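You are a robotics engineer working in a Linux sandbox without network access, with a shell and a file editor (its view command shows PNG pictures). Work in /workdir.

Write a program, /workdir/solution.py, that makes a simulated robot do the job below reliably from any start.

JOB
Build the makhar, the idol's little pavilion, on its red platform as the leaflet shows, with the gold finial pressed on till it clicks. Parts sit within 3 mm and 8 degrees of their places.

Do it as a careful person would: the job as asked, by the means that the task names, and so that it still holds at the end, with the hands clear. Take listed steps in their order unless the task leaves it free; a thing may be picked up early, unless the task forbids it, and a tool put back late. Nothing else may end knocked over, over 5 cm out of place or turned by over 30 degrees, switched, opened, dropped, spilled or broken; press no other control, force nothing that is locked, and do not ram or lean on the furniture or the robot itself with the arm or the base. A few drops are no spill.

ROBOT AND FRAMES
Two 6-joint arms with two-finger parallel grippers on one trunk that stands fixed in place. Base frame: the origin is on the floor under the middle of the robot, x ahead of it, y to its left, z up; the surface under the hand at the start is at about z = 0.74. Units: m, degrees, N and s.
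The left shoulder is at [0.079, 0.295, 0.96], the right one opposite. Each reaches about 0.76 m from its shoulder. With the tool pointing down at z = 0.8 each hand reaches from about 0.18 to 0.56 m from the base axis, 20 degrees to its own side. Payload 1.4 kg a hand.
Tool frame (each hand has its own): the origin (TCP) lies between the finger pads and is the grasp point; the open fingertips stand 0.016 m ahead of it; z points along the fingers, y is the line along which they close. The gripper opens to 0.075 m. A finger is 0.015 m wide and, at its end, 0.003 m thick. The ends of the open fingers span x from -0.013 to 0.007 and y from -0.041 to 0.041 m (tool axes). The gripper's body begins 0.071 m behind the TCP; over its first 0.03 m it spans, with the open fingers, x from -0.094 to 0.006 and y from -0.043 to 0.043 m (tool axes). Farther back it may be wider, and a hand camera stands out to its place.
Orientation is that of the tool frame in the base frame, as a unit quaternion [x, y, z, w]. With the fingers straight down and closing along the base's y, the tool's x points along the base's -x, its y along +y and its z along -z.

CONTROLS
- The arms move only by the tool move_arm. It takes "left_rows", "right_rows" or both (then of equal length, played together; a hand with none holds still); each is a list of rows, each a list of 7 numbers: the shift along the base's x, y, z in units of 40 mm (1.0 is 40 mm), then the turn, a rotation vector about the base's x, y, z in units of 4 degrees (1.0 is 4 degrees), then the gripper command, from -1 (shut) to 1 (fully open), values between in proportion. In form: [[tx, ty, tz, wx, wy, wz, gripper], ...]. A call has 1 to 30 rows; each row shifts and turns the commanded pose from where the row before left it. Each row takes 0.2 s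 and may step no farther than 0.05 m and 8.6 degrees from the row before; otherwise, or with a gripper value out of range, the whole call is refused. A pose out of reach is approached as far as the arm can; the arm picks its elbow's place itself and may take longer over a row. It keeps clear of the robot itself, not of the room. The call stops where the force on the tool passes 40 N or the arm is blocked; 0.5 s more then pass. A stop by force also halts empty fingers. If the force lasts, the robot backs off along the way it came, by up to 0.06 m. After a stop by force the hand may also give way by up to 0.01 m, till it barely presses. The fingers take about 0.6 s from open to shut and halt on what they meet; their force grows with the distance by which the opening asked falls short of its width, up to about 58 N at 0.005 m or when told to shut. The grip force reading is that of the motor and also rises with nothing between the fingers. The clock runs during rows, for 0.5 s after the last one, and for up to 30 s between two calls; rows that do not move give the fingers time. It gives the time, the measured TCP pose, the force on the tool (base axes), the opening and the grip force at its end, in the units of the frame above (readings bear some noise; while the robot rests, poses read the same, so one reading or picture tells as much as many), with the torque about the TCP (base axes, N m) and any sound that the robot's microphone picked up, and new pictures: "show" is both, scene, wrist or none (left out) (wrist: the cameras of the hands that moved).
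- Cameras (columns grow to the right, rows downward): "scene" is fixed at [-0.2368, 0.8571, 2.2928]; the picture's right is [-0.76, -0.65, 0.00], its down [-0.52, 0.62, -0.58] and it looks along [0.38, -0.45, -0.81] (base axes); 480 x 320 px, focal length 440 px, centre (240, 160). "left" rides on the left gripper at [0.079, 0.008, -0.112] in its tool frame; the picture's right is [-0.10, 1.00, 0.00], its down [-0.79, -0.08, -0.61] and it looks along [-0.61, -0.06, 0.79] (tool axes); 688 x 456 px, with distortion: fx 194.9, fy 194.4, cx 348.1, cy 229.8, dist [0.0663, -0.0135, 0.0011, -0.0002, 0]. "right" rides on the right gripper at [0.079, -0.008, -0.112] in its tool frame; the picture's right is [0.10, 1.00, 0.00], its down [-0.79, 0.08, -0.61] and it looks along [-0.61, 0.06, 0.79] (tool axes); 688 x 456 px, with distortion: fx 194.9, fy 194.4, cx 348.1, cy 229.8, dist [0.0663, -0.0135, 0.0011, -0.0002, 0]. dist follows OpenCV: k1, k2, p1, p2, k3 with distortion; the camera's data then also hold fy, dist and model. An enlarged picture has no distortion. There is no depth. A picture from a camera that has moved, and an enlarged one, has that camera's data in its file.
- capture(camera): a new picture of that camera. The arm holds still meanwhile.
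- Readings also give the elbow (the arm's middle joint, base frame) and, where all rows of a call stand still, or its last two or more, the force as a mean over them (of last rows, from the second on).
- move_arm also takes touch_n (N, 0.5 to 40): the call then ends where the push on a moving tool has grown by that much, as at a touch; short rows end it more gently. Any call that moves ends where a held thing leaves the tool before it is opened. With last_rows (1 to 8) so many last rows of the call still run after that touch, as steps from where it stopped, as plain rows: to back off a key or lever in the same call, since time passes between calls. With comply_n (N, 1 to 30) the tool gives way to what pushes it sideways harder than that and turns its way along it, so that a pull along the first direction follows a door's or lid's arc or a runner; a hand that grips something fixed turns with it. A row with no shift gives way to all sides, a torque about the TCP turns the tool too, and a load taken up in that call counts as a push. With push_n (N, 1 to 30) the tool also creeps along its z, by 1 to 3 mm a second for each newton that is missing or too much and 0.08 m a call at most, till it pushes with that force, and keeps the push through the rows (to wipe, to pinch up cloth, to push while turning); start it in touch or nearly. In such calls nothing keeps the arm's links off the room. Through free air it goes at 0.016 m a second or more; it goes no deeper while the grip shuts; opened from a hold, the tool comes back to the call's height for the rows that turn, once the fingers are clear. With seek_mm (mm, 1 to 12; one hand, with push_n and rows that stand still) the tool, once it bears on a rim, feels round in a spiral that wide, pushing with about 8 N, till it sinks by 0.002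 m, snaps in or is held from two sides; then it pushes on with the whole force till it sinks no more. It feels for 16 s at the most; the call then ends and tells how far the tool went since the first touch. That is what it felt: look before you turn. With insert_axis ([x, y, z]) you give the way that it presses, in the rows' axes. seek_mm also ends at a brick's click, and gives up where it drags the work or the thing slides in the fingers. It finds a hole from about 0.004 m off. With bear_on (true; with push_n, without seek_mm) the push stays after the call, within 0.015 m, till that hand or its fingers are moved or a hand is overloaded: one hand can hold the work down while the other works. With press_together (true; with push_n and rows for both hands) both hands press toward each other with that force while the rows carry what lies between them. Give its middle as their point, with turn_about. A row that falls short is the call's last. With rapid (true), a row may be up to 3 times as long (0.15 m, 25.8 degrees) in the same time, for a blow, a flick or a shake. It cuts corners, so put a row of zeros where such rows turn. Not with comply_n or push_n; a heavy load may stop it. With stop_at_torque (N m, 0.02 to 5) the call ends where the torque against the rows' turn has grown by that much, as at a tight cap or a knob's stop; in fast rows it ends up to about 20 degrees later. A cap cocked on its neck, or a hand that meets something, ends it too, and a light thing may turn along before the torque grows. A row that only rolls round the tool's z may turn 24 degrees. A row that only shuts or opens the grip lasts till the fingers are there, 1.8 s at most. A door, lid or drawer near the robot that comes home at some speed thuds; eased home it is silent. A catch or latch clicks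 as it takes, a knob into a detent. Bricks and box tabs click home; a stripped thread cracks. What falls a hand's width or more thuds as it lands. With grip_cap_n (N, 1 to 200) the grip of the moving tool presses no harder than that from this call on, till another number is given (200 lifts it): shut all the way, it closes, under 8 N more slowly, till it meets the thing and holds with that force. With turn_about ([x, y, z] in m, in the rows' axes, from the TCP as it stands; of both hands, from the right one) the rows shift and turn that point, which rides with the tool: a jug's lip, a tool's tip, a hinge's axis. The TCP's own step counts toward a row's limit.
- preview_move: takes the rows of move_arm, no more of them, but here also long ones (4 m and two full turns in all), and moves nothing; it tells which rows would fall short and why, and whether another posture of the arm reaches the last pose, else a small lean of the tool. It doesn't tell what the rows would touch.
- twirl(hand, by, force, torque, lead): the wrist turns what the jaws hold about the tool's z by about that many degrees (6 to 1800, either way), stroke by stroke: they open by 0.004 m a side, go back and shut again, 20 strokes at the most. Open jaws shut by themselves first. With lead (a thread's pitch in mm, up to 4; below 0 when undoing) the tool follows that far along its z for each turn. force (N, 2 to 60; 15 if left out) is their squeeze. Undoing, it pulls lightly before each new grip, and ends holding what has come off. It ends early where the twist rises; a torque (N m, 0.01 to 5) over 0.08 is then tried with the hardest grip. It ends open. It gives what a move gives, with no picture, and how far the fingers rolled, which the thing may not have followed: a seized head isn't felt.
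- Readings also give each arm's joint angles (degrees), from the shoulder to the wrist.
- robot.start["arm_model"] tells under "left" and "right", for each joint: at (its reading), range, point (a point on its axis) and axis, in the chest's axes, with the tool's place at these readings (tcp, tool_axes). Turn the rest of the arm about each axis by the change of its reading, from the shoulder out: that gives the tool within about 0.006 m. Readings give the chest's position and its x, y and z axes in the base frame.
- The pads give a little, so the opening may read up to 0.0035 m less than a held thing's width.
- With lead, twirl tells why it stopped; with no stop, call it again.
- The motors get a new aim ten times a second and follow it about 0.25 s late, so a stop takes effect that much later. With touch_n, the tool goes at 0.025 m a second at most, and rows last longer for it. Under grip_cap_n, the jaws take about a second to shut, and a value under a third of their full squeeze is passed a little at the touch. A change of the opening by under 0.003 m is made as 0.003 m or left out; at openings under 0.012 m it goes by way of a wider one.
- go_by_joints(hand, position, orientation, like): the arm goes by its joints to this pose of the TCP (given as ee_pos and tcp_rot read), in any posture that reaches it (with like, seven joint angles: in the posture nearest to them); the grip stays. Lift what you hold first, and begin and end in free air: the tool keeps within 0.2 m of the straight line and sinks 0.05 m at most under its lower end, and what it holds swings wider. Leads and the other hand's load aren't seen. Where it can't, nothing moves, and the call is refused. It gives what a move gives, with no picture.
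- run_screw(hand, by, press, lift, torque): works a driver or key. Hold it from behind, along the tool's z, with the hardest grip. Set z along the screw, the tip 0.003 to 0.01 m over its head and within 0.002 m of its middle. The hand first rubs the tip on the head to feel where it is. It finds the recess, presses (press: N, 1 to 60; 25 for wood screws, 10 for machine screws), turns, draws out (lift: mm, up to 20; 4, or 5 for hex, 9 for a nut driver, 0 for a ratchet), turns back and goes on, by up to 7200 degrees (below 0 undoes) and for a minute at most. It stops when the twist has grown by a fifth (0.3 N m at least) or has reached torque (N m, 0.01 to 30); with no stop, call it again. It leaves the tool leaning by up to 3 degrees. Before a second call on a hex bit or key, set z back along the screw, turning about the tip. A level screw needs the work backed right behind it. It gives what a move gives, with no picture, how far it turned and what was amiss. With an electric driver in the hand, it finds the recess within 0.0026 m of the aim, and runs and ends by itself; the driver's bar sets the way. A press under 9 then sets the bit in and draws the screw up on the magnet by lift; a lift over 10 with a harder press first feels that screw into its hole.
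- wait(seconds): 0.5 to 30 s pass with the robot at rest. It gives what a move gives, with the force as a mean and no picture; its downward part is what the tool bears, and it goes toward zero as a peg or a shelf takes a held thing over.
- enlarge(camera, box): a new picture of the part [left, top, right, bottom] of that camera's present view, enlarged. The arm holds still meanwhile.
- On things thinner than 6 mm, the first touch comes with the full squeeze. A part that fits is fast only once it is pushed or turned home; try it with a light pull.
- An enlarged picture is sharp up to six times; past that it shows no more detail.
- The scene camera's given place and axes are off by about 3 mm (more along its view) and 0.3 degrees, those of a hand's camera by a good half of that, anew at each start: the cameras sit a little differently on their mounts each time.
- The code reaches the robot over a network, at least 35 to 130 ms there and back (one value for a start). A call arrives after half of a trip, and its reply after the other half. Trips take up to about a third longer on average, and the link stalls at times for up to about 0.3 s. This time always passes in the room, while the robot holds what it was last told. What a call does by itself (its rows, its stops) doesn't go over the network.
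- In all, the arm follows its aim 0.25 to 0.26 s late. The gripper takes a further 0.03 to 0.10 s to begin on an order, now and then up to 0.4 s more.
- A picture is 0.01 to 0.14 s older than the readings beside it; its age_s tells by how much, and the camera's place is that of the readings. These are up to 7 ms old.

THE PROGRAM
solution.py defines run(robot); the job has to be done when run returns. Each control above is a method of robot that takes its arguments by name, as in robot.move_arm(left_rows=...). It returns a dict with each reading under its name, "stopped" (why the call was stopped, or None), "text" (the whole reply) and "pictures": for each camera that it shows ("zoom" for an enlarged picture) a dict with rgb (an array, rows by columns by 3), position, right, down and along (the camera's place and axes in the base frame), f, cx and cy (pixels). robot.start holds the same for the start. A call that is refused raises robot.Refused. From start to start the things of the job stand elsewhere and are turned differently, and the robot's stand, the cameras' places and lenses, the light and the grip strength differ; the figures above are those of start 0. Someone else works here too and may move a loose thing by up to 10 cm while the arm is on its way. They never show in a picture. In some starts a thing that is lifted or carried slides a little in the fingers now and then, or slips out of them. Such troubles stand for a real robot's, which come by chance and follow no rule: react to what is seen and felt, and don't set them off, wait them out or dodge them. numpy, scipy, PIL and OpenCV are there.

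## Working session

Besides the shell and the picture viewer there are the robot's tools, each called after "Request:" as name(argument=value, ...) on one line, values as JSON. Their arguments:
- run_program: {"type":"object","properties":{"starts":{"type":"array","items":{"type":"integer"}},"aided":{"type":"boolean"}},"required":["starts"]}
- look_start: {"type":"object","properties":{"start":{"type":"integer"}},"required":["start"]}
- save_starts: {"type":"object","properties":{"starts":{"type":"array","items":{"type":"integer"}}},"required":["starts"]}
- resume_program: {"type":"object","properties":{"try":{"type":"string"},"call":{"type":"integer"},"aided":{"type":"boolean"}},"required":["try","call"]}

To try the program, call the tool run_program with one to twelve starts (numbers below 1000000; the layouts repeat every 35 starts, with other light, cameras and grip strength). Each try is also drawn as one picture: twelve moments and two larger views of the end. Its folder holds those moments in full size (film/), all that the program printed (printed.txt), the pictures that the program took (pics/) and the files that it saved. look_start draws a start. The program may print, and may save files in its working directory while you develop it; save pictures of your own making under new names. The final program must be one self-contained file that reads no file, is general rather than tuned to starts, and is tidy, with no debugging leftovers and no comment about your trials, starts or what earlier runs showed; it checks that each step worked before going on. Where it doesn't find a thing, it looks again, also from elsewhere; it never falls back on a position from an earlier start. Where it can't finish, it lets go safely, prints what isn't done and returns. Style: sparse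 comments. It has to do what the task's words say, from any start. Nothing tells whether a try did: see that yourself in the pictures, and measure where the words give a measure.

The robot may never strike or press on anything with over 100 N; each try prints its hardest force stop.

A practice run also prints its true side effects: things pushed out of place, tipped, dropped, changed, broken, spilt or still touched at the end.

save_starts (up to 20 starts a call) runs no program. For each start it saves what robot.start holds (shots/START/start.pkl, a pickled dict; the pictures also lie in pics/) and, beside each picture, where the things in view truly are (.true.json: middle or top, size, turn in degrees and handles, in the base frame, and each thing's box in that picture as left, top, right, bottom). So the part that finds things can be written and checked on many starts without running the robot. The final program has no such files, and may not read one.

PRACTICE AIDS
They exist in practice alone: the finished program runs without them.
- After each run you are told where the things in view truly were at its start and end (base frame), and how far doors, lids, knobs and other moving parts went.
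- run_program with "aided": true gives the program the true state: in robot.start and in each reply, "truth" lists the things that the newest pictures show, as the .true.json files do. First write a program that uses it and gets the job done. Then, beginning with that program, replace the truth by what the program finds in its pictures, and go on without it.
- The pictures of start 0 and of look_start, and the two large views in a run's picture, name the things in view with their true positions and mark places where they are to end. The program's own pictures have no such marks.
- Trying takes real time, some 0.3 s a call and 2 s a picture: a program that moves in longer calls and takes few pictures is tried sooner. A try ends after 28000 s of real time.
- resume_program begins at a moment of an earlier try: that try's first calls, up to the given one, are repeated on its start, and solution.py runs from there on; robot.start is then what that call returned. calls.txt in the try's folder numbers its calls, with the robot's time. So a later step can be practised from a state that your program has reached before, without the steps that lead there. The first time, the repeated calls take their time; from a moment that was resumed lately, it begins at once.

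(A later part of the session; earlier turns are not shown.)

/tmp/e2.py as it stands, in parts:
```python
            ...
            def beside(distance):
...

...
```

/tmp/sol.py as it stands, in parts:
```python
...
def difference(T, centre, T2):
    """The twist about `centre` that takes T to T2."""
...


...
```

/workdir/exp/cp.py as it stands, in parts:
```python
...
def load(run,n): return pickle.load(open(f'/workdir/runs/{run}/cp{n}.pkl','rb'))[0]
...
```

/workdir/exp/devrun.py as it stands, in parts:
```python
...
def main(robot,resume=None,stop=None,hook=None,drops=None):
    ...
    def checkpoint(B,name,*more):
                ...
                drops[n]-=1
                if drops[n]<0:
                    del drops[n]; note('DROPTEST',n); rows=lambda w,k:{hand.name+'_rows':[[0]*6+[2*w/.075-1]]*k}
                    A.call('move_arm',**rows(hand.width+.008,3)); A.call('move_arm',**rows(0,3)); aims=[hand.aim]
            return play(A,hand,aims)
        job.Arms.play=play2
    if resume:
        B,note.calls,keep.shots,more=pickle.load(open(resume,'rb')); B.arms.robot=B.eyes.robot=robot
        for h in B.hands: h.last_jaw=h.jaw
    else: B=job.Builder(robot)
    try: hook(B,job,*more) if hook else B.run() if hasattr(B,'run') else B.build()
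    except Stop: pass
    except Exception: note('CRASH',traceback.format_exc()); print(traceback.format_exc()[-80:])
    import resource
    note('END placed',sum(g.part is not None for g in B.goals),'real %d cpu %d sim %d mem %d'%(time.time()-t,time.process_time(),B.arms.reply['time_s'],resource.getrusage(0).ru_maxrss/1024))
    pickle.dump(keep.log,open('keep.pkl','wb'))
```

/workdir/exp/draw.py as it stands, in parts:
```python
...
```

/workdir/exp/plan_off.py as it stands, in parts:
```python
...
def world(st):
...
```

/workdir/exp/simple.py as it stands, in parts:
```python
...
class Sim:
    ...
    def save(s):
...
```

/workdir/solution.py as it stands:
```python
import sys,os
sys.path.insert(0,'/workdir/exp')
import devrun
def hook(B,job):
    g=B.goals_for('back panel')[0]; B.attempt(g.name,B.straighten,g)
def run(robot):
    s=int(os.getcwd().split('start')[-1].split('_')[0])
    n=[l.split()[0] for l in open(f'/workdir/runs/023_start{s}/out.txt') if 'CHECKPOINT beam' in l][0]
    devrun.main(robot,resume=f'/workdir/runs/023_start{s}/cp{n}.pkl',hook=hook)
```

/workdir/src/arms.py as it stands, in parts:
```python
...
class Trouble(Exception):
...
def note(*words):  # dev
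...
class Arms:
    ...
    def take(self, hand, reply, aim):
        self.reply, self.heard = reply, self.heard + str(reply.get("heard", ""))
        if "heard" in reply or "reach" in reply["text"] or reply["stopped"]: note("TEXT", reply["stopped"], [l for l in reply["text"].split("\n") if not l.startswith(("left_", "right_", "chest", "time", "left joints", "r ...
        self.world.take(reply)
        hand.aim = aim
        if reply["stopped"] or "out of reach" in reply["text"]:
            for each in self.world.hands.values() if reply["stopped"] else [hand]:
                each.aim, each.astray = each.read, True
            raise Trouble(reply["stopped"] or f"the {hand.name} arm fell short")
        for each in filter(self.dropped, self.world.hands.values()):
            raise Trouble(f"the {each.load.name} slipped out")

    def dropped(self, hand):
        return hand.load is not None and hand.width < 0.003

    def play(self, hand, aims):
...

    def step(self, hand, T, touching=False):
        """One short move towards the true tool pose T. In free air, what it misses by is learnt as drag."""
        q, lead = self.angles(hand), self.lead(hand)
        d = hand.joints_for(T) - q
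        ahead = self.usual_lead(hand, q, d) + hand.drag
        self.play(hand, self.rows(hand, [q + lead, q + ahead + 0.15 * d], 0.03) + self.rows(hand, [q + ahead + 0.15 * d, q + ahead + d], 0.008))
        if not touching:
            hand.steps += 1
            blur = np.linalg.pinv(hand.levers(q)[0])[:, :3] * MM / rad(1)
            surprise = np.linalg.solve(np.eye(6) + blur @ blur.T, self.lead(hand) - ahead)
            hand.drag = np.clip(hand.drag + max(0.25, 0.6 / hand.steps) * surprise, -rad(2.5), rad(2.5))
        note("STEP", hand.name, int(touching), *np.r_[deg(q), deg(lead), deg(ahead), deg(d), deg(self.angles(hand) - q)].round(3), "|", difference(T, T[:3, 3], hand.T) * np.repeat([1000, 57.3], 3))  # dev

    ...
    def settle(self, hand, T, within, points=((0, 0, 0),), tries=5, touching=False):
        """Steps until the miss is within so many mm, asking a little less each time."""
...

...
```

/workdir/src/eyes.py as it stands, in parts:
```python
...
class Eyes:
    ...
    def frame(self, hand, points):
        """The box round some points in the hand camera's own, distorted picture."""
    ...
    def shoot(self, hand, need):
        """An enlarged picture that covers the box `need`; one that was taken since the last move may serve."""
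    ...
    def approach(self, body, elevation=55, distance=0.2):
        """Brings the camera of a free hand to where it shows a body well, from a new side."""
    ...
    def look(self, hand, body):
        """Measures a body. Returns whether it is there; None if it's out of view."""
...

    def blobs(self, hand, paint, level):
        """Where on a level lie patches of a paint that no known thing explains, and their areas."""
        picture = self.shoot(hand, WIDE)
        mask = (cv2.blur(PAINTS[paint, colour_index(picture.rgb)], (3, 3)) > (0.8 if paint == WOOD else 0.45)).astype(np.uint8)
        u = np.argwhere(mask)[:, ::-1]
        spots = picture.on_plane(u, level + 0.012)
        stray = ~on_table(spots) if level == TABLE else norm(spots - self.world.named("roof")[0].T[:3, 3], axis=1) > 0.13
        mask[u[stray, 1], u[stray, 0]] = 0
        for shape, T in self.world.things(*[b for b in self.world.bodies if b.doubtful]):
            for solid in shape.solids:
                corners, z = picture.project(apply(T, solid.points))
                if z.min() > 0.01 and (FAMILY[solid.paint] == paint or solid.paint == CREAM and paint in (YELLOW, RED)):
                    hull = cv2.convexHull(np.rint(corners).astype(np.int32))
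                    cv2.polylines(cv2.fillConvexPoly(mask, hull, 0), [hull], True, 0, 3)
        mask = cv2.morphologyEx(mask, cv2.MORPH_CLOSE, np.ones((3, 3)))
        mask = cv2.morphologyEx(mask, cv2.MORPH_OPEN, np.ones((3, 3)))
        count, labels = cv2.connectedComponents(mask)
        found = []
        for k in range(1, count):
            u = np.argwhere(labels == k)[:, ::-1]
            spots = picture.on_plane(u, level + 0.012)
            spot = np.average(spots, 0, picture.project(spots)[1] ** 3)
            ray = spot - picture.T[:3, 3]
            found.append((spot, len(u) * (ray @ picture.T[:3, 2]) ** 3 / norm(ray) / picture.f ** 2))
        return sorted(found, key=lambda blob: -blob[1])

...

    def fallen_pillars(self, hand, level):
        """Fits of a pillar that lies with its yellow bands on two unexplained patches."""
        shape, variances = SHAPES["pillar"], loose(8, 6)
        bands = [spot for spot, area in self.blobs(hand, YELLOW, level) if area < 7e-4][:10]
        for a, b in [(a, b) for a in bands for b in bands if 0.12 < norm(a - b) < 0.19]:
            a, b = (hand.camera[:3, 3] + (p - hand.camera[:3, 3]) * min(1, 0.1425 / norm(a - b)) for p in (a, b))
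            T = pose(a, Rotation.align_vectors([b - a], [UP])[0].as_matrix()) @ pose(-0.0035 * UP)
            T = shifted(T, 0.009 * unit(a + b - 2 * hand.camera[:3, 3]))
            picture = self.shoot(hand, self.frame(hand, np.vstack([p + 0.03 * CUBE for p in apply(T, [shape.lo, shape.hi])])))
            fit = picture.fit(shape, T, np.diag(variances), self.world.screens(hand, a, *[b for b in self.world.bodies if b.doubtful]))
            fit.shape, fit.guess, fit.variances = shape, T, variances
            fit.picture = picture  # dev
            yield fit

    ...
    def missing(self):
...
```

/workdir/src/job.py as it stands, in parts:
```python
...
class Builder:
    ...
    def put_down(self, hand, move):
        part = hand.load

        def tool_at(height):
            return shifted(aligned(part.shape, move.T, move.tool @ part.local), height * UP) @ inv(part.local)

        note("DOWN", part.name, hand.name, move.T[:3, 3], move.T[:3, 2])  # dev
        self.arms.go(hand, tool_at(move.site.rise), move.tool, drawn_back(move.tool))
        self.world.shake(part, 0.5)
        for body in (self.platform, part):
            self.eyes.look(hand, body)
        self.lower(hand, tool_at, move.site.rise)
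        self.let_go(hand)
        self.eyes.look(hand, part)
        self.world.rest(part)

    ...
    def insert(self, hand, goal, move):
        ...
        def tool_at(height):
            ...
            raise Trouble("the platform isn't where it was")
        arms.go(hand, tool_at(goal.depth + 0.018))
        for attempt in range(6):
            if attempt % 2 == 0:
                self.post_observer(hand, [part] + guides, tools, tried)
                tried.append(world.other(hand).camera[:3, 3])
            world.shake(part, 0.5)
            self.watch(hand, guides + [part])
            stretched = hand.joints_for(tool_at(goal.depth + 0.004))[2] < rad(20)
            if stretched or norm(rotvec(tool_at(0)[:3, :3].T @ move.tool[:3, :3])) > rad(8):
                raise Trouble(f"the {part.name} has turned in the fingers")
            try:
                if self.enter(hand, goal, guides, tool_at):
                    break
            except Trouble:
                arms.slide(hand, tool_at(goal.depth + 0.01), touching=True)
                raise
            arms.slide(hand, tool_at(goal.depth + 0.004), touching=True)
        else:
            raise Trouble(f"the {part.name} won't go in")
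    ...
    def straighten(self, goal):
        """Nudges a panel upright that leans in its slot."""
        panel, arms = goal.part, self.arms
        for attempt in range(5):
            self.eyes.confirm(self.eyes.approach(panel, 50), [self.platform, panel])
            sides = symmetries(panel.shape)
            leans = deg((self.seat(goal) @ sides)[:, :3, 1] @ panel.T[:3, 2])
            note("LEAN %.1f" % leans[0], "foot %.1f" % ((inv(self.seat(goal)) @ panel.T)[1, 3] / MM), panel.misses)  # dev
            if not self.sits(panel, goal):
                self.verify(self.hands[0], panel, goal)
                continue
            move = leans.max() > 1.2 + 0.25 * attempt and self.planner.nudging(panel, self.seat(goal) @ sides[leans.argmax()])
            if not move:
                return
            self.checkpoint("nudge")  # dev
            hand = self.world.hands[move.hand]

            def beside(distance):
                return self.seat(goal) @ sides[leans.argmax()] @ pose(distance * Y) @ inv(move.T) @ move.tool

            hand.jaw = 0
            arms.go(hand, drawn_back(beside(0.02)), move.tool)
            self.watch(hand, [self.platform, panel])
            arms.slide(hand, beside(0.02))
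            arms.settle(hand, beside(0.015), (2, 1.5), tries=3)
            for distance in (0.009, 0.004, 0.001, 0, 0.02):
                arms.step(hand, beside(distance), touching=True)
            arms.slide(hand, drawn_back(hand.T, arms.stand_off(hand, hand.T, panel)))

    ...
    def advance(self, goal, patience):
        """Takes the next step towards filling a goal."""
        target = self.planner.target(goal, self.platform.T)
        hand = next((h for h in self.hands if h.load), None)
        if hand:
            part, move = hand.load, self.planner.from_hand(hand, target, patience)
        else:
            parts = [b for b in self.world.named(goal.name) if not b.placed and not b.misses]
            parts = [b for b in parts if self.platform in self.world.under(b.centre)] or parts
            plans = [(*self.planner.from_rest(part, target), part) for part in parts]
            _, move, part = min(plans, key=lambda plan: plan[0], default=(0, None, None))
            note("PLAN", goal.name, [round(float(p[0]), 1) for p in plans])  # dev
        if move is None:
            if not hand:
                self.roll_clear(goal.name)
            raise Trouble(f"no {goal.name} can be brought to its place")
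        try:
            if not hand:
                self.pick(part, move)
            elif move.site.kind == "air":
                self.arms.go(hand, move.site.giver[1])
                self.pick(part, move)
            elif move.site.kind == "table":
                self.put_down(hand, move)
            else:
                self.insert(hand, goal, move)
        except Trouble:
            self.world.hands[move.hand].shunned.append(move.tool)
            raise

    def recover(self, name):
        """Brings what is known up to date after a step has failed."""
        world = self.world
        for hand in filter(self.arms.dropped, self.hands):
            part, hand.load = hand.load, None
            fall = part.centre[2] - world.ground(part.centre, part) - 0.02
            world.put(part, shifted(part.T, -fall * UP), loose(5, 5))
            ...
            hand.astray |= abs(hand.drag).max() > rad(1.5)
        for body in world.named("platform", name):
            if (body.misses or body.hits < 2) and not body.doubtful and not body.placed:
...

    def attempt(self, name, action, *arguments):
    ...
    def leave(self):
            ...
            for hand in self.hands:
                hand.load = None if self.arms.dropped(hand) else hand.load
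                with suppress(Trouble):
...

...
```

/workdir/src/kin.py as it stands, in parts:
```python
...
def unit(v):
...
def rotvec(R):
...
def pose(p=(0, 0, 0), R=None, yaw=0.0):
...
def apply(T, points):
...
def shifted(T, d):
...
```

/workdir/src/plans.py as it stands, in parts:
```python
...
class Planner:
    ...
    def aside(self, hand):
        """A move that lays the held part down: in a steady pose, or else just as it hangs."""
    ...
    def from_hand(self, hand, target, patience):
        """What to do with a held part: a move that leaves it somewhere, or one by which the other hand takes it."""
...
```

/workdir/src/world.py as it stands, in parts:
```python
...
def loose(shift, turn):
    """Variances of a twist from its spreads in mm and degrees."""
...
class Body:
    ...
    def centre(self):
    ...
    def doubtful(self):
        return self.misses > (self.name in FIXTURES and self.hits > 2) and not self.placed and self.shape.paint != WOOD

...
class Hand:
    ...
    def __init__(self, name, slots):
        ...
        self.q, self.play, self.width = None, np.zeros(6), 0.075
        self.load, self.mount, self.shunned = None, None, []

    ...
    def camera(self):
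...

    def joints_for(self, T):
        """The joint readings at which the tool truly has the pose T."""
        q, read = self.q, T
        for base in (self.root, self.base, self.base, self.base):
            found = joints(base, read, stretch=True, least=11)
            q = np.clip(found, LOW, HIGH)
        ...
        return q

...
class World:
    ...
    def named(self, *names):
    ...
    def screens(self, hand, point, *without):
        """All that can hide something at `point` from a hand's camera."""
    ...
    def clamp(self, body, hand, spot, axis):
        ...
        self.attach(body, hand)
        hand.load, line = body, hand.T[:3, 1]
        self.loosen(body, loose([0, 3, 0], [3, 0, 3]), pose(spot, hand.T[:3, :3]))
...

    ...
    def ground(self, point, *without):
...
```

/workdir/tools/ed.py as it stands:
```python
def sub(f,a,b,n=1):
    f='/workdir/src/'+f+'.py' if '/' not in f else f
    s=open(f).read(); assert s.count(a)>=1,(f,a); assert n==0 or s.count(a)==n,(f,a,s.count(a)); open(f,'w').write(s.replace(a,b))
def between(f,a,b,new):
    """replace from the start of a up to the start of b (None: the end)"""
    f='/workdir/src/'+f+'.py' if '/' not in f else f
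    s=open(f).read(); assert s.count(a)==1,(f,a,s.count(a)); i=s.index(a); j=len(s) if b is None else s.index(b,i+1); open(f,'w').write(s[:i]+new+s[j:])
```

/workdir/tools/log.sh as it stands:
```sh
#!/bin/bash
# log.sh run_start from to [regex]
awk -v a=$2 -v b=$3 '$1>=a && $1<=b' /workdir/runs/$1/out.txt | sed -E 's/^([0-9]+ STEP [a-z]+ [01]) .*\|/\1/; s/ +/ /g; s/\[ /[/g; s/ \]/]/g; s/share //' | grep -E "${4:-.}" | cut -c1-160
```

```bash
cd /workdir && tools/log.sh 023_start23 683 722 "BEAR|TRAVEL" | head -5 | cut -c1-150; echo; tools/log.sh 023_start13 915 990 "PICK|INSERT|DOWN|TROUBLE|DROP|MISS|BLOCKED|PLACED|TEXT|HELD|WIDTH|FORGET|IDENT|GAVE|PLAN" | cut -c1-130; echo;  tools/log.sh 023_start18 262 760 "PICK|INSERT|DOWN|TROUBLE|DROP|MISS|PLACED|TEXT|FORGET|IDENT|GAVE|PLAN|TOUR" | cut -c1-110 | head -40
```

```text
685 TRAVEL right 3 [0.53 -0.17 1.] [0.66 0.73 -0.11 0.38 -0.15 0.62] care 1
689 TRAVEL left 4 [0.52 0.01 1.01] [22.5 263.49 -202.16 0.03 0.87 -4.19] care 1
719 BEAR left 2 [-0.82 5.01 0.6 1.22 -0.08 0.94] [-6.0, 7.8, -1.7] w 7.1
722 BEAR left 2.5 [-0.52 4.31 -0.66 1.08 0.04 0.82] [0.7, 3.3, 3.5] w 7.1

921 WIDTH 56.0 for 58.0
924 HELD [2.74 0.18] width 56.0
924 INSERT orange dome left [0. 0. 0.23] lean 45 [-29. 25.9 80.73 29.08 8.78 -8.69]
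928 TEXT stopped in row 5 (left hand): the held thing left the tool; the commanded pose is now the measured one []
928 TROUBLE stopped in row 5 (left hand): the held thing left the tool; the commanded pose is now the measured one
932 PLAN orange dome [0.5]
932 PICK orange dome right rest [0.32 0.31 0.77] lean 52 grasp [-9.09 0. 16.22] [0.79 -0. -0.61]
945 WIDTH 56.2 for 58.0
948 HELD [0.82 0.79] width 56.2
948 INSERT orange dome right [0. 0. 0.23] lean 52 [40.7 35.32 69.9 24.22 -13. 10.57]
974 PLACED orange dome [0.42 1.02] [-0.13 -0.4 -0.03 -1.01 -0.12 0.] 0
974 PLAN green dome [1.4]
974 PICK green dome left rest [0.33 0.53 0.76] lean 44 grasp [-8.34 -0. 16.92] [0.71 -0. -0.71]
981 WIDTH 36.5 for 38.0
984 HELD [0.89 4.29] width 36.5
984 INSERT green dome left [0. 0. 0.25] lean 49 [-28.5 21.27 84.53 25.19 6.59 -5.91]

263 INSERT pillar right [-0.08 0.06 0.03] lean 60 [30.88 28.29 117.08 -25.84 -1.09 0.86]
266 DROPTEST pillar
269 TROUBLE the pillar slipped out
272 LOOK right pillar 0.52 n 190 q 0.17 s 3 [5.12 10.27 -1.5 -8.12 1.98 0.07] MISS #147
273 LOOK right pillar 0.52 n 190 q 0.17 s 3 [5.12 10.27 -1.5 -8.12 1.98 0.07] MISS #148
275 TOUR left 0 
279 LOOK left pillar 0.47 n 74 q 0.47 s 19 [38.16 16.98 9.74 6.07 3.02 -0.07] MISS #152
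282 TOUR right 0 
300 IDENT right [0.48 -0.2 0.81] pillar n 300 q 0.17 s 5 tilt 89 {'pillar': 0.17} #157
302 TOUR left 1 ['pillar']
306 LOOK left pillar 0.47 n 111 q 0.13 s 15 [24.58 31.06 1.61 -13.02 12.04 0.09] MISS #161
311 TOUR right 1 ['pillar']
315 LOOK right pillar 0.47 n 128 q 0.19 s 21 [35.59 33.02 -3.3 -12.99 9.86 0.1] MISS #165
321 IDENT right [0.46 -0.17 0.81] pillar n 300 q 0.14 s 4 tilt 86 {'pillar': 0.14} #166
323 TOUR left 2 ['pillar']
329 TOUR right 2 ['pillar']
337 IDENT right [0.48 -0.04 0.78] pillar n 263 q 0.16 s 6 tilt 92 {'pillar': 0.18} #172
339 TOUR left 3 ['pillar']
343 TOUR right 3 ['pillar']
346 LOOK right pillar 0.51 n 205 q 0.14 s 7 [-7.58 16.03 -0.21 -12.7 -2.14 0.13] MISS #176
353 IDENT right [0.56 -0.05 0.74] pillar n 0 q 0.00 s 0 tilt 90 {'pillar': 0.28} #177
355 TOUR left 4 ['pillar']
358 TOUR right 4 ['pillar']
360 LOOK right pillar 0.51 n 181 q 0.23 s 12 [-15.01 6.62 1.09 6.58 -6.65 -0.05] MISS #179
363 TOUR left 5 ['pillar']
368 TOUR right 5 ['pillar']
371 LOOK right pillar 0.46 n 50 q 0.27 s 7 [1.16 14.42 -4.53 0.86 -0.39 -0.01] MISS #184
375 LOOK right pillar 0.51 n 190 q 0.17 s 9 [18.41 -19.06 0.04 12.2 8.36 -0.15] MISS #185
376 LOOK right pillar 0.51 n 190 q 0.17 s 9 [18.41 -19.06 0.04 12.2 8.36 -0.15] MISS #186
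378 TOUR left 0 
382 LOOK left pillar 0.48 n 69 q 0.49 s 34 [38.27 15.98 5.86 1.58 0.41 -0.02] MISS #190
385 TOUR right 0 
398 IDENT right [0.39 -0.05 0.81] pillar n 300 q 0.16 s 4 tilt 94 {'pillar': 0.17} #194
400 TOUR left 1 ['pillar']
404 LOOK left pillar 0.47 n 114 q 0.13 s 16 [39.12 14.72 1.74 -6.33 16.3 0.01] MISS #198
406 IDENT left [0.34 0.01 0.81] pillar n 300 q 0.15 s 7 tilt 93 {'pillar': 0.15} #199
410 TOUR right 1 ['pillar']
414 LOOK right pillar 0.47 n 119 q 0.20 s 24 [33.05 33.65 -5.3 -9.9 16.36 0.05] MISS #203
422 IDENT right [0.44 -0.04 0.78] pillar n 286 q 0.15 s 4 tilt 84 {'pillar': 0.15} #204
424 TOUR left 2 ['pillar']
```

```bash
cd /workdir && ls runs/023_start18/film | head -20; python - <<'E'
from PIL import Image
im=Image.open('/workdir/runs/023_start18/film.png'); print(im.size)
w,h=im.size
im.crop((0,int(h*0.6),w,h)).save('/tmp/a.png')
E
```

```text
00_0s.png
01_48s.png
02_101s.png
03_212s.png
04_328s.png
05_503s.png
06_699s.png
07_864s.png
08_1065s.png
09_1464s.png
10_1802s.png
11_2160s.png
(1280, 1000)
```

View /tmp/a.png

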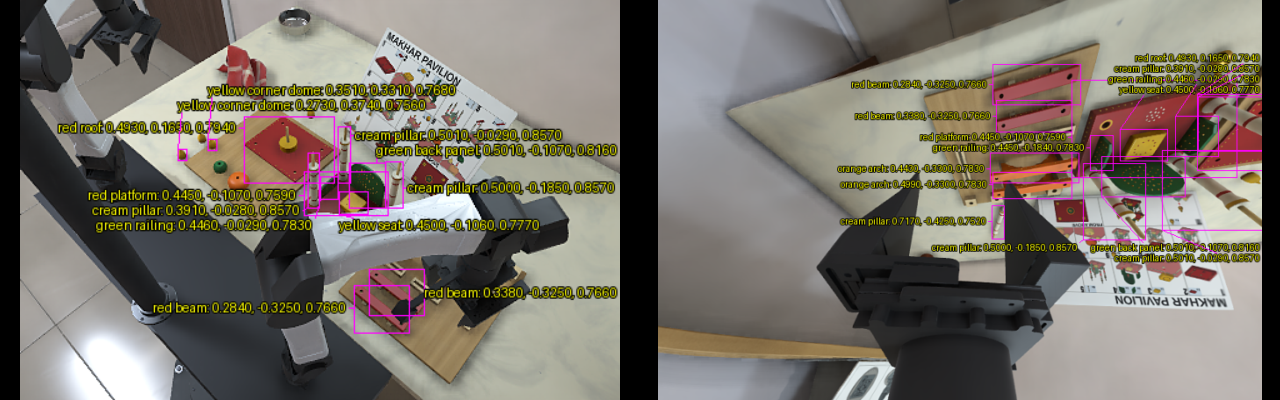

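```bash
cd /workdir && tools/log.sh 023_start18 269 3400 "IDENT.*q 0\.[5-9]|PLAN|PICK|TROUBLE|GAVE|CHECKPOINT" | cut -c1-110 | head -30; cat exp/tourlib.py | head -30; ls exp; ls runs/023_start18/pics | wc -l; ls runs/023_start18/pics | head -5
```

```text
269 TROUBLE the pillar slipped out
574 PLAN pillar [0.2, 0.2, 0.2]
574 PICK pillar right rest [0.56 -0.49 0.87] lean 60 grasp [-4.96 0. 95.4] [0.87 -0. -0.5]
666 CHECKPOINT pillar real 711 cpu 41 sim 472
666 PLAN pillar [0.1, 0.1]
666 PICK pillar right rest [0.56 -0.34 0.87] lean 60 grasp [-4.96 -0. 95.4] [0.87 -0. -0.5]
708 CHECKPOINT pillar real 763 cpu 42 sim 511
708 PLAN pillar [0.2]
708 PICK pillar right rest [0.56 -0.26 0.87] lean 60 grasp [-4.96 0. 95.4] [0.87 0. -0.5]
743 CHECKPOINT pillar real 820 cpu 43 sim 545
743 PLAN pillar []
743 TROUBLE no pillar can be brought to its place
972 PLAN pillar []
972 TROUBLE no pillar can be brought to its place
1199 PLAN pillar []
1199 TROUBLE no pillar can be brought to its place
1411 PLAN pillar []
1411 TROUBLE no pillar can be brought to its place
1626 PLAN pillar []
1626 TROUBLE no pillar can be brought to its place
1830 PLAN pillar []
1830 TROUBLE no pillar can be brought to its place
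2026 IDENT right [0.53 -0.12 0.74] pillar n 33 q 0.64 s 8 tilt 94 {'pillar': 0.64} #763
2045 PLAN pillar [inf]
2045 TROUBLE no pillar can be brought to its place
2288 PLAN pillar []
2288 TROUBLE no pillar can be brought to its place
2507 PLAN pillar []
2507 TROUBLE no pillar can be brought to its place
2723 PLAN pillar []
import sys; sys.path.insert(0,'/workdir/exp')
from draw import *
import pickle,glob
def load(st,run='012'):
    start,rec=pickle.load(open(f'/workdir/runs/{run}_start{st}/tour.pkl','rb'))
    fs=sorted(glob.glob(f'/workdir/runs/{run}_start{st}/pics/*_zoom.png'))
    for _,_,pics in rec:
        for p in pics: p['file']=fs[p['n']-1]
    return start,rec
def rgb(p): return cv2.imread(p['file'])[:,:,::-1].copy()
STARTS=[0,5,6,9,10,12,15,19,20,25,31,32]
__pycache__
cp.py
devrun.py
draw.py
fit1.py
fit2.py
fit3.py
fit4.py
fit5.py
fitjaw.py
fitshape.py
kept.py
lay0.pkl
lay10.pkl
lay12.pkl
lay15.pkl
lay19.pkl
lay20.pkl
lay25.pkl
lay31.pkl
lay32.pkl
lay5.pkl
lay6.pkl
lay9.pkl
m1.py
m2.py
m3.py
nudge_off.py
old
plan_off.py
pnp.py
probe.py
rect.py
replay.py
replay1.py
replay2.py
servo1.py
servo2.py
servo3.py
servo4.py
servo5.py
servo6.py
sheet.py
sim2.py
simple.py
sol_dev.py
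sol_drop.py
sol_res.py
survey_off.py
tourlib.py
tow2.py
tow_off.py
4262
000_left.json
000_left.png
000_right.json
000_right.png
000_scene.json
```

```bash
cd /workdir && cat src/sight.py
```

```text
from shapes import *
import cv2

cv2.setNumThreads(1)


def paint_table():
    """How well each of 64 x 64 x 64 colours suits each paint."""
    colours = (np.stack(grid(*[np.arange(64)] * 3), -1)[:, None] * 4 + 2) / 255
    h, s, v = cv2.cvtColor(colours.astype(np.float32), cv2.COLOR_RGB2HSV)[:, 0].T
    h = np.where(h > 270, h - 360, h)

    def hue(a, b, c, d):
        return ramp(h, a, b) * ramp(h, d, c) * ramp(v, 0.04, 0.12)

    glare = 0.25 * ramp(v, 0.93, 1.0)
    table = np.ones((ANY + 1, len(h)), np.float32)
    table[RED] = hue(-35, -20, 8, 17) * ramp(s, 0.2, 0.38)
    table[ORANGE] = hue(5, 12, 28, 38) * ramp(s + glare, 0.45, 0.65)
    table[YELLOW] = hue(26, 36, 62, 75) * ramp(s + glare + 0.012 * np.clip(h - 38, 0, 10), 0.5, 0.72)
    table[GOLD] = hue(22, 32, 60, 72) * ramp(s + glare, 0.45, 0.68)
    table[GREEN] = hue(70, 95, 170, 190) * ramp(s, 0.18, 0.35)
    table[CREAM] = ramp(s, 0.55, 0.35) * ramp(v, 0.2, 0.35)
    table[WOOD] = hue(15, 25, 50, 62) * ramp(s + s * glare, 0.18, 0.36) * ramp(s, 0.85, 0.68)
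    table[BLACK] = ramp(s, 0.45, 0.3) * ramp(v, 0.55, 0.4)
    table[WARM] = table[:GOLD].max(0)
    return table


PAINTS = paint_table()
OPPONENT = np.array([[0.2, 0.2, 0.2], [0.7, -0.7, 0], [0.35, 0.35, -0.7]], np.float32).T


def colour_index(rgb):
    c = rgb.astype(np.int32) >> 2
    return c[..., 0] << 12 | c[..., 1] << 6 | c[..., 2]


def tone(rgb):
    return np.log(rgb.astype(np.float32) + 20) @ OPPONENT


def suits(inside, outside, inner, outer):
    """How well the colours on both sides of an edge agree with its paints."""
    a, b = PAINTS[inside, inner], PAINTS[outside, outer]
    a = a * np.where(inside == HOLE, 1 - 0.6 * PAINTS[outside, inner], 1)
    b = b * np.where((outside == ANY) & (inside != CREAM), 1 - 0.7 * PAINTS[inside, outer], 1)
    return (0.08 + 0.92 * a) * (0.15 + 0.85 * b)


def first_hit(eye, rays, things):
    """Distance along unit rays to the first solid of `things` (shape, pose), and its paint."""
    depth, paint = np.full(len(rays), np.inf), np.full(len(rays), ANY)
    for shape, T in things:
        to = apply(T, shape.centre) - eye
        ahead = rays @ to
        near = np.flatnonzero((to @ to - ahead ** 2 < shape.radius ** 2) & (ahead > -shape.radius))
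        if not len(near):
            continue
        origin, local = (eye - T[:3, 3]) @ T[:3, :3], rays[near] @ T[:3, :3]
        for solid in shape.solids:
            slope = solid.planes[:, :3] @ local.T + 1e-12
            t = -(solid.planes[:, :3] @ origin + solid.planes[:, 3])[:, None] / slope
            enter, leave = np.where(slope < 0, t, 0).max(0), np.where(slope > 0, t, 9).min(0)
            hit = (enter < leave) & (enter < depth[near])
            depth[near[hit]], paint[near[hit]] = enter[hit], solid.paint
    return depth, paint


def moved(T, centre, d):
    R = rotation(d[3:6])
    return pose(centre + d[:3] + R @ (T[:3, 3] - centre), R @ T[:3, :3])


def difference(T, centre, T2):
    """The twist about `centre` that takes T to T2."""
    D = T2 @ inv(T)
    return np.r_[apply(D, centre) - centre, rotvec(D[:3, :3])]


def camera_pose(data):
    return pose(data["position"], rotation(rotvec(np.stack([data["right"], data["down"], data["along"]], 1))))


class Fit:
    def __init__(self, T, info=None, quality=0.0, count=0, surprise=0.0):
        self.T, self.info, self.quality, self.count, self.surprise = T, info, quality, count, surprise


class Picture:
    def __init__(self, data, T, gains=(1, 1, 1)):
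        self.rgb = cv2.transform(np.ascontiguousarray(data["rgb"]), np.diag(gains).astype(float))
        self.T, self.f, self.c = T, data["f"], np.array([data["cx"], data["cy"]]) - 0.5
        self.size = np.array(self.rgb.shape[1::-1])
        self.levels, self.coarse = {}, {}

    def level(self, k):
        if k not in self.levels:
            self.levels[k] = cv2.pyrDown(self.level(k - 1)) if k else self.rgb
        return self.levels[k]

    def project(self, points):
        p = (points - self.T[:3, 3]) @ self.T[:3, :3]
        z = np.maximum(p[..., 2], 1e-3)
        return p[..., :2] / z[..., None] * self.f + self.c, z

    def rays(self, pixels):
        xy = (np.asarray(pixels, float) - self.c) / self.f
        return unit(np.concatenate([xy, np.ones_like(xy[..., :1])], -1) @ self.T[:3, :3].T)

    def on_plane(self, pixels, z):
        rays = self.rays(pixels)
        return self.T[:3, 3] + rays * (z - self.T[2, 3]) / np.minimum(rays[..., 2:], -1e-3)

    def speckled(self, centre, radius):
        """Whether there are reddish specks round a level ring."""
        u = self.project(centre + np.vstack([r * spokes(90) for r in np.linspace(0.8, 1.2, 9) * radius]))[0]
        x, y = np.clip(u.round().astype(int), 0, self.size - 1).T
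        greenness = (self.rgb[y, x, 1] + 5.0) / (self.rgb[y, x, 0] + 5.0)
        return np.percentile(greenness, 4) < 0.9 * np.median(greenness)

    def slopes(self, pixels, z):
        """Pixels per metre of motion in the room."""
        R = self.T[:3, :3]
        return (self.f * R.T[:2] - (pixels - self.c)[:, :, None] * R[:, 2]) / z[:, None, None]

    def outline(self, shape, T, others, spacing=4, most=300):
        """Visible edge samples: point, pixel, normal in the picture, paint inside, paint outside."""
        eye = self.T[:3, 3]
        e = shape.edges(apply(inv(T), eye))
        points = apply(T, e[:, :3])
        u, z = self.project(points)
        keep = (z > 0.03) & (u > 4).all(1) & (u < self.size - 5).all(1)
        e, points, u, z = e[keep], points[keep], u[keep], z[keep]
        S = self.slopes(u, z) @ T[:3, :3]
        n = unit((S @ e[:, 3:6, None])[:, ::-1, 0] * [1, -1])
        n *= np.sign((n * (S @ e[:, 6:9, None])[:, :, 0]).sum(1, keepdims=True))
        cell = (u // spacing) @ [8, 8000] + (np.arctan2(n[:, 1], n[:, 0]) + 3.5) // 0.9
        keep = np.unique(cell, return_index=True)[1]
        keep = keep[np.linspace(0, len(keep) - 1, min(len(keep), 2 * most)).astype(int)]
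        inside, outside, points, u, n = e[keep, 9].astype(int), e[keep, 10].astype(int), points[keep], u[keep], n[keep]
        depth, paint = first_hit(eye, self.rays(u + 2.0 * n * (outside == ANY)[:, None]), [(shape, T)] + others)
        far = norm(points - eye, axis=1)
        keep = np.flatnonzero((depth > far - 0.0025) & ((paint != inside) | (outside != ANY)))
        keep = keep[np.linspace(0, len(keep) - 1, min(len(keep), most)).astype(int)]
        return points[keep], u[keep], n[keep], inside[keep], outside[keep]

    def agreement(self, outline, pixels, k):
        """How well the k times halved picture shows an outline at each of many places (sample, place, xy)."""
        _, _, n, inside, outside = outline
        if k not in self.coarse:
            image = cv2.copyMakeBorder(self.level(k), 1, 1, 1, 1, cv2.BORDER_CONSTANT)
            self.coarse[k] = colour_index(image).ravel(), tone(image).reshape(-1, 3), np.array(image.shape[1::-1])
        index, tones, size = self.coarse[k]
        a, b = (np.clip((pixels / 2 ** k + way * n[:, None] + 1.5).astype(int), 0, size - 1) @ [1, size[0]] for way in (-1.3, 1.3))
        step = np.sqrt(np.square(np.take(tones, a, 0) - np.take(tones, b, 0)) @ np.ones(3, np.float32))
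        return (step / (step + 0.12) * suits(inside[:, None], outside[:, None], index[a], index[b]) * (index[b] > 0)).mean(0)

    def shifts(self, outline, spread, k, count):
        """The best shifts of a whole outline in the picture."""
        outline = [v[::1 + len(v) // 90] for v in outline]
        reach = np.ceil(np.minimum(3.3 * np.sqrt(np.diag(spread)) / 2 ** k + 1, 30))
        off = np.stack(np.meshgrid(*[np.arange(-r, r + 1) for r in reach]), -1) * 2 ** k
        score = self.agreement(outline, outline[1][:, None] + off.reshape(-1, 2), k).reshape(off.shape[:2])
        score *= np.exp(-0.02 * (off @ np.linalg.inv(spread + 4 ** k * np.eye(2)) * off).sum(-1))
        peaks = (score >= cv2.dilate(score, np.ones((5, 5)))) & (score > 0.75 * score.max())
        return off[peaks][np.argsort(-score[peaks])[:count]]

    def sweep(self, shape, T, k):
        """The best level shift of a pose: its score and the shifted pose."""
        outline = self.outline(shape, T, [], 2 ** k, 70)
        if len(outline[0]) < 12:
            return 0, T
        off = np.stack(grid(*[np.arange(-6, 7) * shape.radius / 14] * 2, 0), 1)
        score = self.agreement(outline, self.project(outline[0][:, None] + off)[0], k)
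        return score.max(), shifted(T, off[score.argmax()])

    def crossings(self, outline, k, reach):
        """The three likeliest edge positions along each normal, in pixels, and their scores."""
        _, u, n, inside, outside = outline
        steps = np.r_[-reach - 6:reach + 4]
        line = u[:, None] / 2 ** k + n[:, None] * steps[:, None]
        across = (n[:, ::-1] * [1, -1])[:, None]
        rgb = sum(cv2.remap(self.level(k), (line + s * across).astype(np.float32), None, cv2.INTER_LINEAR,
                            borderMode=cv2.BORDER_REPLICATE).astype(np.float32) for s in (-1, 0, 1)) / 3
        slope = norm((rgb[:, 7:-2] - rgb[:, 5:-4]) @ OPPONENT, axis=2)
        index, tones = colour_index(rgb), tone(rgb)
        step = norm(tones[:, 7:-2] - tones[:, 5:-4], axis=2)
        # a rim mirrors its surroundings, so the paint may show only a little farther in
        near, deep = (suits(inside[:, None], outside[:, None], inner, index[:, 8:-1]) for inner in (index[:, 4:-5], index[:, :-9]))
        score = step ** 2 / (step ** 2 + 0.05 ** 2) * np.maximum(near, 0.6 * deep * (outside == ANY)[:, None])
        score *= np.sqrt(slope / (cv2.dilate(slope, np.ones((1, 9))) + 1e-6))
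        left, mid, right = slope[:, :-2], slope[:, 1:-1], slope[:, 2:]
        score = score[:, 1:-1] * ((mid >= left) & (mid > right))
        place = steps[7:-4] + np.clip(0.5 * (right - left) / (2 * mid - left - right + 1e-6), -0.5, 0.5)
        best = np.argsort(-score, axis=1)[:, :3]
        return np.take_along_axis(place, best, 1) * 2 ** k, np.take_along_axis(score, best, 1)

    def refine(self, shape, T0, prior, d, others, passes):
        """Fits a shape's edges. `prior` is the information about its twist d from the pose T0."""
        centre = apply(T0, shape.centre)
        for k, reach in passes:
            outline = points, u, n, _, outside = self.outline(shape, moved(T0, centre, d), others, 3 + 2 * k, 140 if k else 300)
            if len(u) < 12:
                return Fit(T0)
            place, score = self.crossings(outline, k, reach)
            along = (n[:, None] @ self.slopes(*self.project(points)))[:, 0]
            # the whole silhouette, and each stretch of it, may lie a little off the model
            stretch = ((points - centre) / shape.radius * 1.2).round() @ [16, 128, 1024] + (np.arctan2(*n.T) * 4 / np.pi).round() % 8
            J = np.hstack([along, np.cross(points - centre - d[:3], along), (outside == ANY)[:, None], stretch[:, None] == np.unique(stretch)])
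            weight = np.eye(J.shape[1]) / (0.2 ** 2 + (0.1 * MM * norm(along, axis=1).mean()) ** 2)
            weight[:6, :6], weight[6, 6] = prior, weight[6, 6] / 2
            d = start = np.pad(d[:6], (0, J.shape[1] - 6))
            for sigma in np.geomspace(reach / 2.5, 0.7, 7) * 2 ** k:
                gap = place - (J @ (d - start))[:, None]
                w = score * np.exp(-0.5 * (gap / sigma) ** 2)
                w /= (w.sum(1, keepdims=True) + 0.15) * sigma ** 2
                info = (J.T * w.sum(1)) @ J + weight
                d = d + np.linalg.solve(info, J.T @ (w * gap).sum(1) - weight @ d)
        gap = place - (J @ (d - start))[:, None]
        match = (np.minimum(2.5 * score, 1) * np.exp(-0.5 * (gap / 2 ** k / 1.2) ** 2)).max(1)
        info = info[:6, :6] - info[:6, 6:] @ np.linalg.solve(info[6:, 6:], info[6:, :6])
        alone = np.linalg.solve(info - 0.7 * prior, info @ d[:6])
        fit = Fit(moved(T0, centre, alone), info - prior, match.mean(), len(u), d[:6] @ prior @ d[:6])
        fit.detail = (outline, place, score, gap, match, d[6])  # dev
        return fit

    def fit(self, shape, T, spread, others, tries=3):
        """Finds a shape near the pose T, whose twist about its centre has the covariance `spread`."""
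        outline = self.outline(shape, T, others)
        if len(outline[0]) < 12:
            return Fit(T)
        points, u = outline[:2]
        S = self.slopes(*self.project(points))
        J = np.concatenate([S, np.cross((points - apply(T, shape.centre))[:, None], S)], 2)
        mean = J.mean(0)
        shift = mean @ spread @ mean.T
        warp = np.sqrt(((J - mean) @ spread * (J - mean)).sum((1, 2)).max())
        width = np.sqrt(np.linalg.eigvalsh(shift)[1])
        finest = max(0, int(np.log2(max(np.ptp(u, axis=0).max(), 1) / 14)))
        k = min(int(np.ceil(np.log2(max(width / 6, warp / 3, 1)))), finest, 4)
        prior = np.linalg.inv(spread + 1e-10 * np.eye(6))
        starts = [np.zeros(6)]
        if width > 2.5:
            gain = spread @ mean.T @ np.linalg.inv(shift + 0.25 * 4 ** k * np.eye(2))
            starts = [gain @ s for s in self.shifts(outline, shift, k, tries)] or starts
        coarse = min(int(np.ceil(np.log2(max(warp / 4, 2 ** k / 3, 1)))), finest, 3)
        passes = [(j, 9) for j in range(coarse, 0, -1)] + [(0, 9)] + [(0, 5)] * int(width + warp > 2.5)
        fits = [self.refine(shape, T, prior, d, others, passes) for d in starts]
        return max(fits, key=lambda f: f.quality - 0.003 * f.surprise)
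```

```bash
cd /workdir && tools/log.sh 023_start18 743 900 "TOUR right"; ls runs/023_start18/pics | sed -n 20,24p; python - <<'E'
import json,glob,numpy as np,cv2
fs=sorted(glob.glob('/workdir/runs/023_start18/pics/*_zoom.json'),key=lambda f:int(f.split('/')[-1].split('_')[0]))
P=np.array([0.717,-0.425,0.752]); out=[]
for f in fs[400:600]:
    d=json.load(open(f))
    p=P-d['position']; z=p@d['along']; u=np.array([p@d['right'],p@d['down']])/z*d['f']+[d['cx'],d['cy']]
    if z>0 and d['f']<300 and 0<u[0]<688 and 0<u[1]<450 and np.linalg.norm(p)<.62:
        im=cv2.copyMakeBorder(cv2.imread(f[:-4]+'png'),100,100,100,100,0); x,y=u.astype(int)+100
        out.append(cv2.resize(im[y-60:y+60,x-80:x+80],None,fx=2,fy=2,interpolation=cv2.INTER_CUBIC)); print(f[-14:],np.round(d['position'],2),u.round())
cv2.imwrite('/tmp/a.png',np.hstack(out[:4]))
E
```

```text
752 TOUR right 0 
766 TOUR right 1 ['pillar']
782 TOUR right 2 ['pillar']
798 TOUR right 3 ['pillar']
809 TOUR right 4 ['pillar']
818 TOUR right 5 ['pillar']
829 TOUR right 0 
843 TOUR right 1 ['pillar']
859 TOUR right 2 ['pillar']
870 TOUR right 3 ['pillar']
884 TOUR right 4 ['pillar']
893 TOUR right 5 ['pillar']
010_zoom.png
011_zoom.json
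011_zoom.png
012_zoom.json
012_zoom.png
/762_zoom.json [ 0.43 -0.3   0.88] [ 52. 146.]
/846_zoom.json [ 0.34 -0.31  1.1 ] [334. 207.]
/857_zoom.json [ 0.31 -0.43  1.11] [523. 265.]
/868_zoom.json [ 0.22 -0.41  1.1 ] [155. 356.]
/920_zoom.json [ 0.34 -0.31  1.1 ] [334. 206.]
/934_zoom.json [ 0.31 -0.43  1.11] [523. 266.]
/944_zoom.json [ 0.22 -0.41  1.1 ] [155. 357.]
/999_zoom.json [ 0.34 -0.31  1.1 ] [335. 206.]
1011_zoom.json [ 0.31 -0.43  1.11] [524. 264.]
1021_zoom.json [ 0.22 -0.41  1.1 ] [156. 356.]
```

View /tmp/a.png

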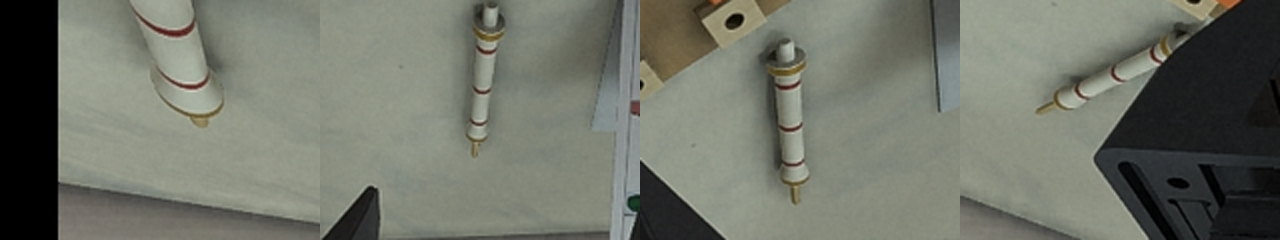

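```bash
cd /workdir && cat > /tmp/e4.py <<'E'
import sys; sys.path.insert(0,'/workdir/tools')
from ed import *
sub('eyes','''    def blobs(self, hand, paint, level):''','''    def blobs(self, hand, paint, level, thinnest=3):''')
sub('eyes','''(3, 3)) > (0.8 if paint == WOOD else 0.45)).astype(np.uint8)''','''(thinnest, thinnest)) > (0.8 if paint == WOOD else 0.45)).astype(np.uint8)''')
sub('eyes','''cv2.MORPH_OPEN, np.ones((3, 3)))''','''cv2.MORPH_OPEN, np.ones((thinnest, thinnest)))''')
sub('eyes','''        count, labels = cv2.connectedComponents(mask)
        found = []
        for k in range(1, count):
''','''        labels, found = cv2.connectedComponents(mask)[1], []
        for k in np.flatnonzero(np.bincount(labels.ravel()) > 3)[1:]:
''')
between('eyes','''    def fallen_pillars(self''','''            picture = self.shoot(hand, self.frame(hand, np.vstack([p + 0.03''','''    def fallen_pillars(self, hand, level):
        """Fits of a pillar that lies with its three red rings on unexplained patches."""
        shape, variances, eye = SHAPES["pillar"], loose(8, 6), hand.camera[:3, 3]
        rings = [spot for spot, area in self.blobs(hand, RED, level, 1) if area < 4e-4][:40]
        for a, b in [(a, b) for a in rings for b in rings if 0.085 < norm(a - b) < 0.135 and norm(rings - (a + b) / 2, axis=1).min() < 0.006]:
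            a, b = (eye + (p - eye) * min(1, 0.099 / norm(a - b)) for p in (a, b))
            T = pose(a + 0.007 * unit(a + b - 2 * eye), Rotation.align_vectors([b - a], [UP])[0].as_matrix()) @ pose(-0.0237 * UP)
''')
sub('eyes','''    def blobs(self''','''    def relocate(self, part):
        """Finds a held part that has slid far down in the fingers."""
        hand, poses = self.approach(part, 20), shifted(part.T, -np.arange(0, 0.09, 0.01)[:, None] * UP)
        picture = self.shoot(hand, self.frame(hand, np.vstack([apply(T, 1.2 * part.shape.corners) for T in poses])))
        fits = [picture.fit(part.shape, T, np.diag(loose(4, 8)), self.world.screens(hand, part.centre, part)) for T in poses]
        fit = max(fits, key=lambda f: (f.quality - 0.55) * f.count)
        note("RELOCATE", part.name, round(fit.quality, 2), difference(part.T, part.centre, fit.T) * np.repeat([1000, 57.3], 3))  # dev
        self.world.put(part, fit.T if fit.quality > 0.55 else poses[2], loose(4, 5), part.parent)
        for watcher in (part.parent, hand):
            self.look(watcher, part)

    def blobs(self''')
sub('arms','''        for each in filter(self.dropped, self.world.hands.values()):
            raise Trouble(f"the {each.load.name} slipped out")

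    def dropped(self, hand):
        return hand.load is not None and hand.width < 0.003
''','''        for each in filter(self.slipped, self.world.hands.values()):
            raise Trouble(f"the {each.load.name} slipped")

    def slipped(self, hand):
        return hand.load is not None and hand.width < max(hand.held - 0.005, 0.003)
''')
sub('arms','''    def step(self, hand, T, touching=False):''','''    def step(self, hand, T, touching=False, pace=0.008):''')
sub('arms','''q + ahead + d], 0.008))''','''q + ahead + d], pace))''')
sub('world','''        hand.load, line = body, hand.T[:3, 1]''','''        hand.load, hand.held, line = body, hand.width, hand.T[:3, 1]''')
sub('world','''        self.load, self.mount, self.shunned = None, None, []''','''        self.load, self.held, self.mount, self.shunned = None, 0.0, None, []''')
between('job','''        for hand in filter(self.arms.dropped''','''        for body in world.named("platform", name):''','''        for hand in filter(self.arms.slipped, self.hands):
            part, hand.held = hand.load, hand.width
            part.misses, part.views = 2, []
            if hand.width < 0.003:
                fall = part.centre[2] - world.ground(part.centre, part) - 0.02
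                world.put(part, shifted(part.T, -fall * UP), loose(5, 5))
                part.misses, hand.load = 1, None
        for hand in self.hands:
            hand.astray |= abs(hand.drag).max() > rad(1.5)
            if hand.load and hand.load.misses > 1:
                self.eyes.relocate(hand.load)
''')
sub('job','''hand.load = None if self.arms.dropped(hand) else hand.load''','''hand.load = None if hand.width < 0.003 else hand.load''')
sub('job','''            part, move = hand.load, self.planner.from_hand(hand, target, patience)
''','''            part = hand.load
            move = self.planner.aside(hand) if part.misses > 1 else self.planner.from_hand(hand, target, patience)
''')
sub('job','''            stretched = hand.joints_for(tool_at(goal.depth + 0.004))[2] < rad(20)
            if stretched or norm(rotvec(tool_at(0)[:3, :3].T @ move.tool[:3, :3])) > rad(8):
                raise Trouble(f"the {part.name} has turned in the fingers")
''','''            stretched = hand.joints_for(tool_at(goal.depth + 0.004))[2] < rad(25)
            if stretched or part.misses > 1 or norm(rotvec(tool_at(0)[:3, :3].T @ move.tool[:3, :3])) > rad(8):
                raise Trouble(f"the {part.name} has shifted in the fingers")
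''')
sub('job','''            arms.settle(hand, beside(0.015), (2, 1.5), tries=3)
            for distance in (0.009, 0.004, 0.001, 0, 0.02):
                arms.step(hand, beside(distance), touching=True)
''','''            arms.settle(hand, beside(0.014), (2, 1.5), tries=3)
            arms.step(hand, beside(0.001 - 0.0005 * attempt), touching=True, pace=0.0005)
            arms.step(hand, beside(0.02), touching=True, pace=0.004)
''')
sub('/workdir/exp/devrun.py','h.last_jaw=h.jaw','h.last_jaw=h.jaw; h.held=h.width')
E
python /tmp/e4.py; grep -n "doubtful" src/*.py | cut -c1-170; grep -n "dropped" src/*.py
```

```text
src/eyes.py:177:        for shape, T in self.world.things(*[b for b in self.world.bodies if b.doubtful]):
src/eyes.py:217:        screens = self.world.screens(hand, spot, *[b for b in self.world.bodies if b.doubtful or b.parent and fixed])
src/eyes.py:237:            fit = picture.fit(shape, T, np.diag(variances), self.world.screens(hand, a, *[b for b in self.world.bodies if b.doubtful]))
src/eyes.py:257:        for old in sorted([b for b in world.bodies if b.doubtful], key=lambda b: norm(b.centre - body.centre)):
src/eyes.py:271:        return [name for name, count in KIT.items() if sum(not b.doubtful for b in self.world.named(name)) < count]
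src/eyes.py:322:            for body in [b for b in world.bodies if b.doubtful] * 2:
src/eyes.py:323:                if body in world.bodies and body.doubtful:
src/eyes.py:334:                if body.parent is None and body in world.bodies and not body.doubtful and (unsure or not body.views):
src/job.py:168:        if self.platform.doubtful:
src/job.py:395:            if (body.misses or body.hits < 2) and not body.doubtful and not body.placed:
src/world.py:34:    def doubtful(self):
```

```bash
cd /workdir && cat > /tmp/e5.py <<'E'
import sys; sys.path.insert(0,'/workdir/tools')
from ed import *
sub('world','''        return self.misses > (self.name in FIXTURES and self.hits > 2) and not self.placed and self.shape.paint != WOOD''','''        sure = self.placed or self.shape.paint == WOOD or isinstance(self.parent, Hand)
        return self.misses > (self.name in FIXTURES and self.hits > 2) and not sure''')
sub('world','''    def joints_for(self, T):
        """The joint readings at which the tool truly has the pose T."""''','''    def joints_for(self, T, least=11):
        """The joint readings at which the tool truly has the pose T, with the elbow bent by at least so many degrees."""''')
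sub('world','stretch=True, least=11)','stretch=True, least=least)')
sub('job','hand.joints_for(tool_at(goal.depth + 0.004))[2] < rad(25)','hand.joints_for(tool_at(goal.depth + 0.004), 2)[2] < rad(20)')
E
python /tmp/e5.py; python - <<'E'
import glob
for d in sorted(glob.glob('/workdir/runs/02[23]_*')):
    w0=None;lo={}
    for l in open(d+'/out.txt'):
        w=l.split()
        if len(w)<2: continue
        if w[1]=='PICK': name=w[2]+w[0]
        if w[1]=='WIDTH': w0=float(w[2])
        if w[1] in('BEAR','HELD') and abs(float(w[-1])-w0)>1.5: lo[name]=(w0,float(w[-1]))
    if lo: print(d[-11:],lo)
E
cat > exp/sol_res.py <<'E'
import sys,os
sys.path.insert(0,'/workdir/exp')
import devrun
def hook(B,job):
    g=[g for g in B.goals if not g.part][0]
    for k in range(6):
        if not g.part: B.attempt(g.name,B.advance,g,0.4*k)
        if not g.part and 'pillar' in B.eyes.missing(): break
        B.checkpoint('step')
def run(robot):
    devrun.main(robot,resume='/workdir/runs/023_start18/cp743.pkl',hook=hook)
E
cp exp/sol_res.py solution.py
```

```text
023_start23 {'pillar444': (17.3, 15.6), 'roof671': (49.0, 7.1)}
```

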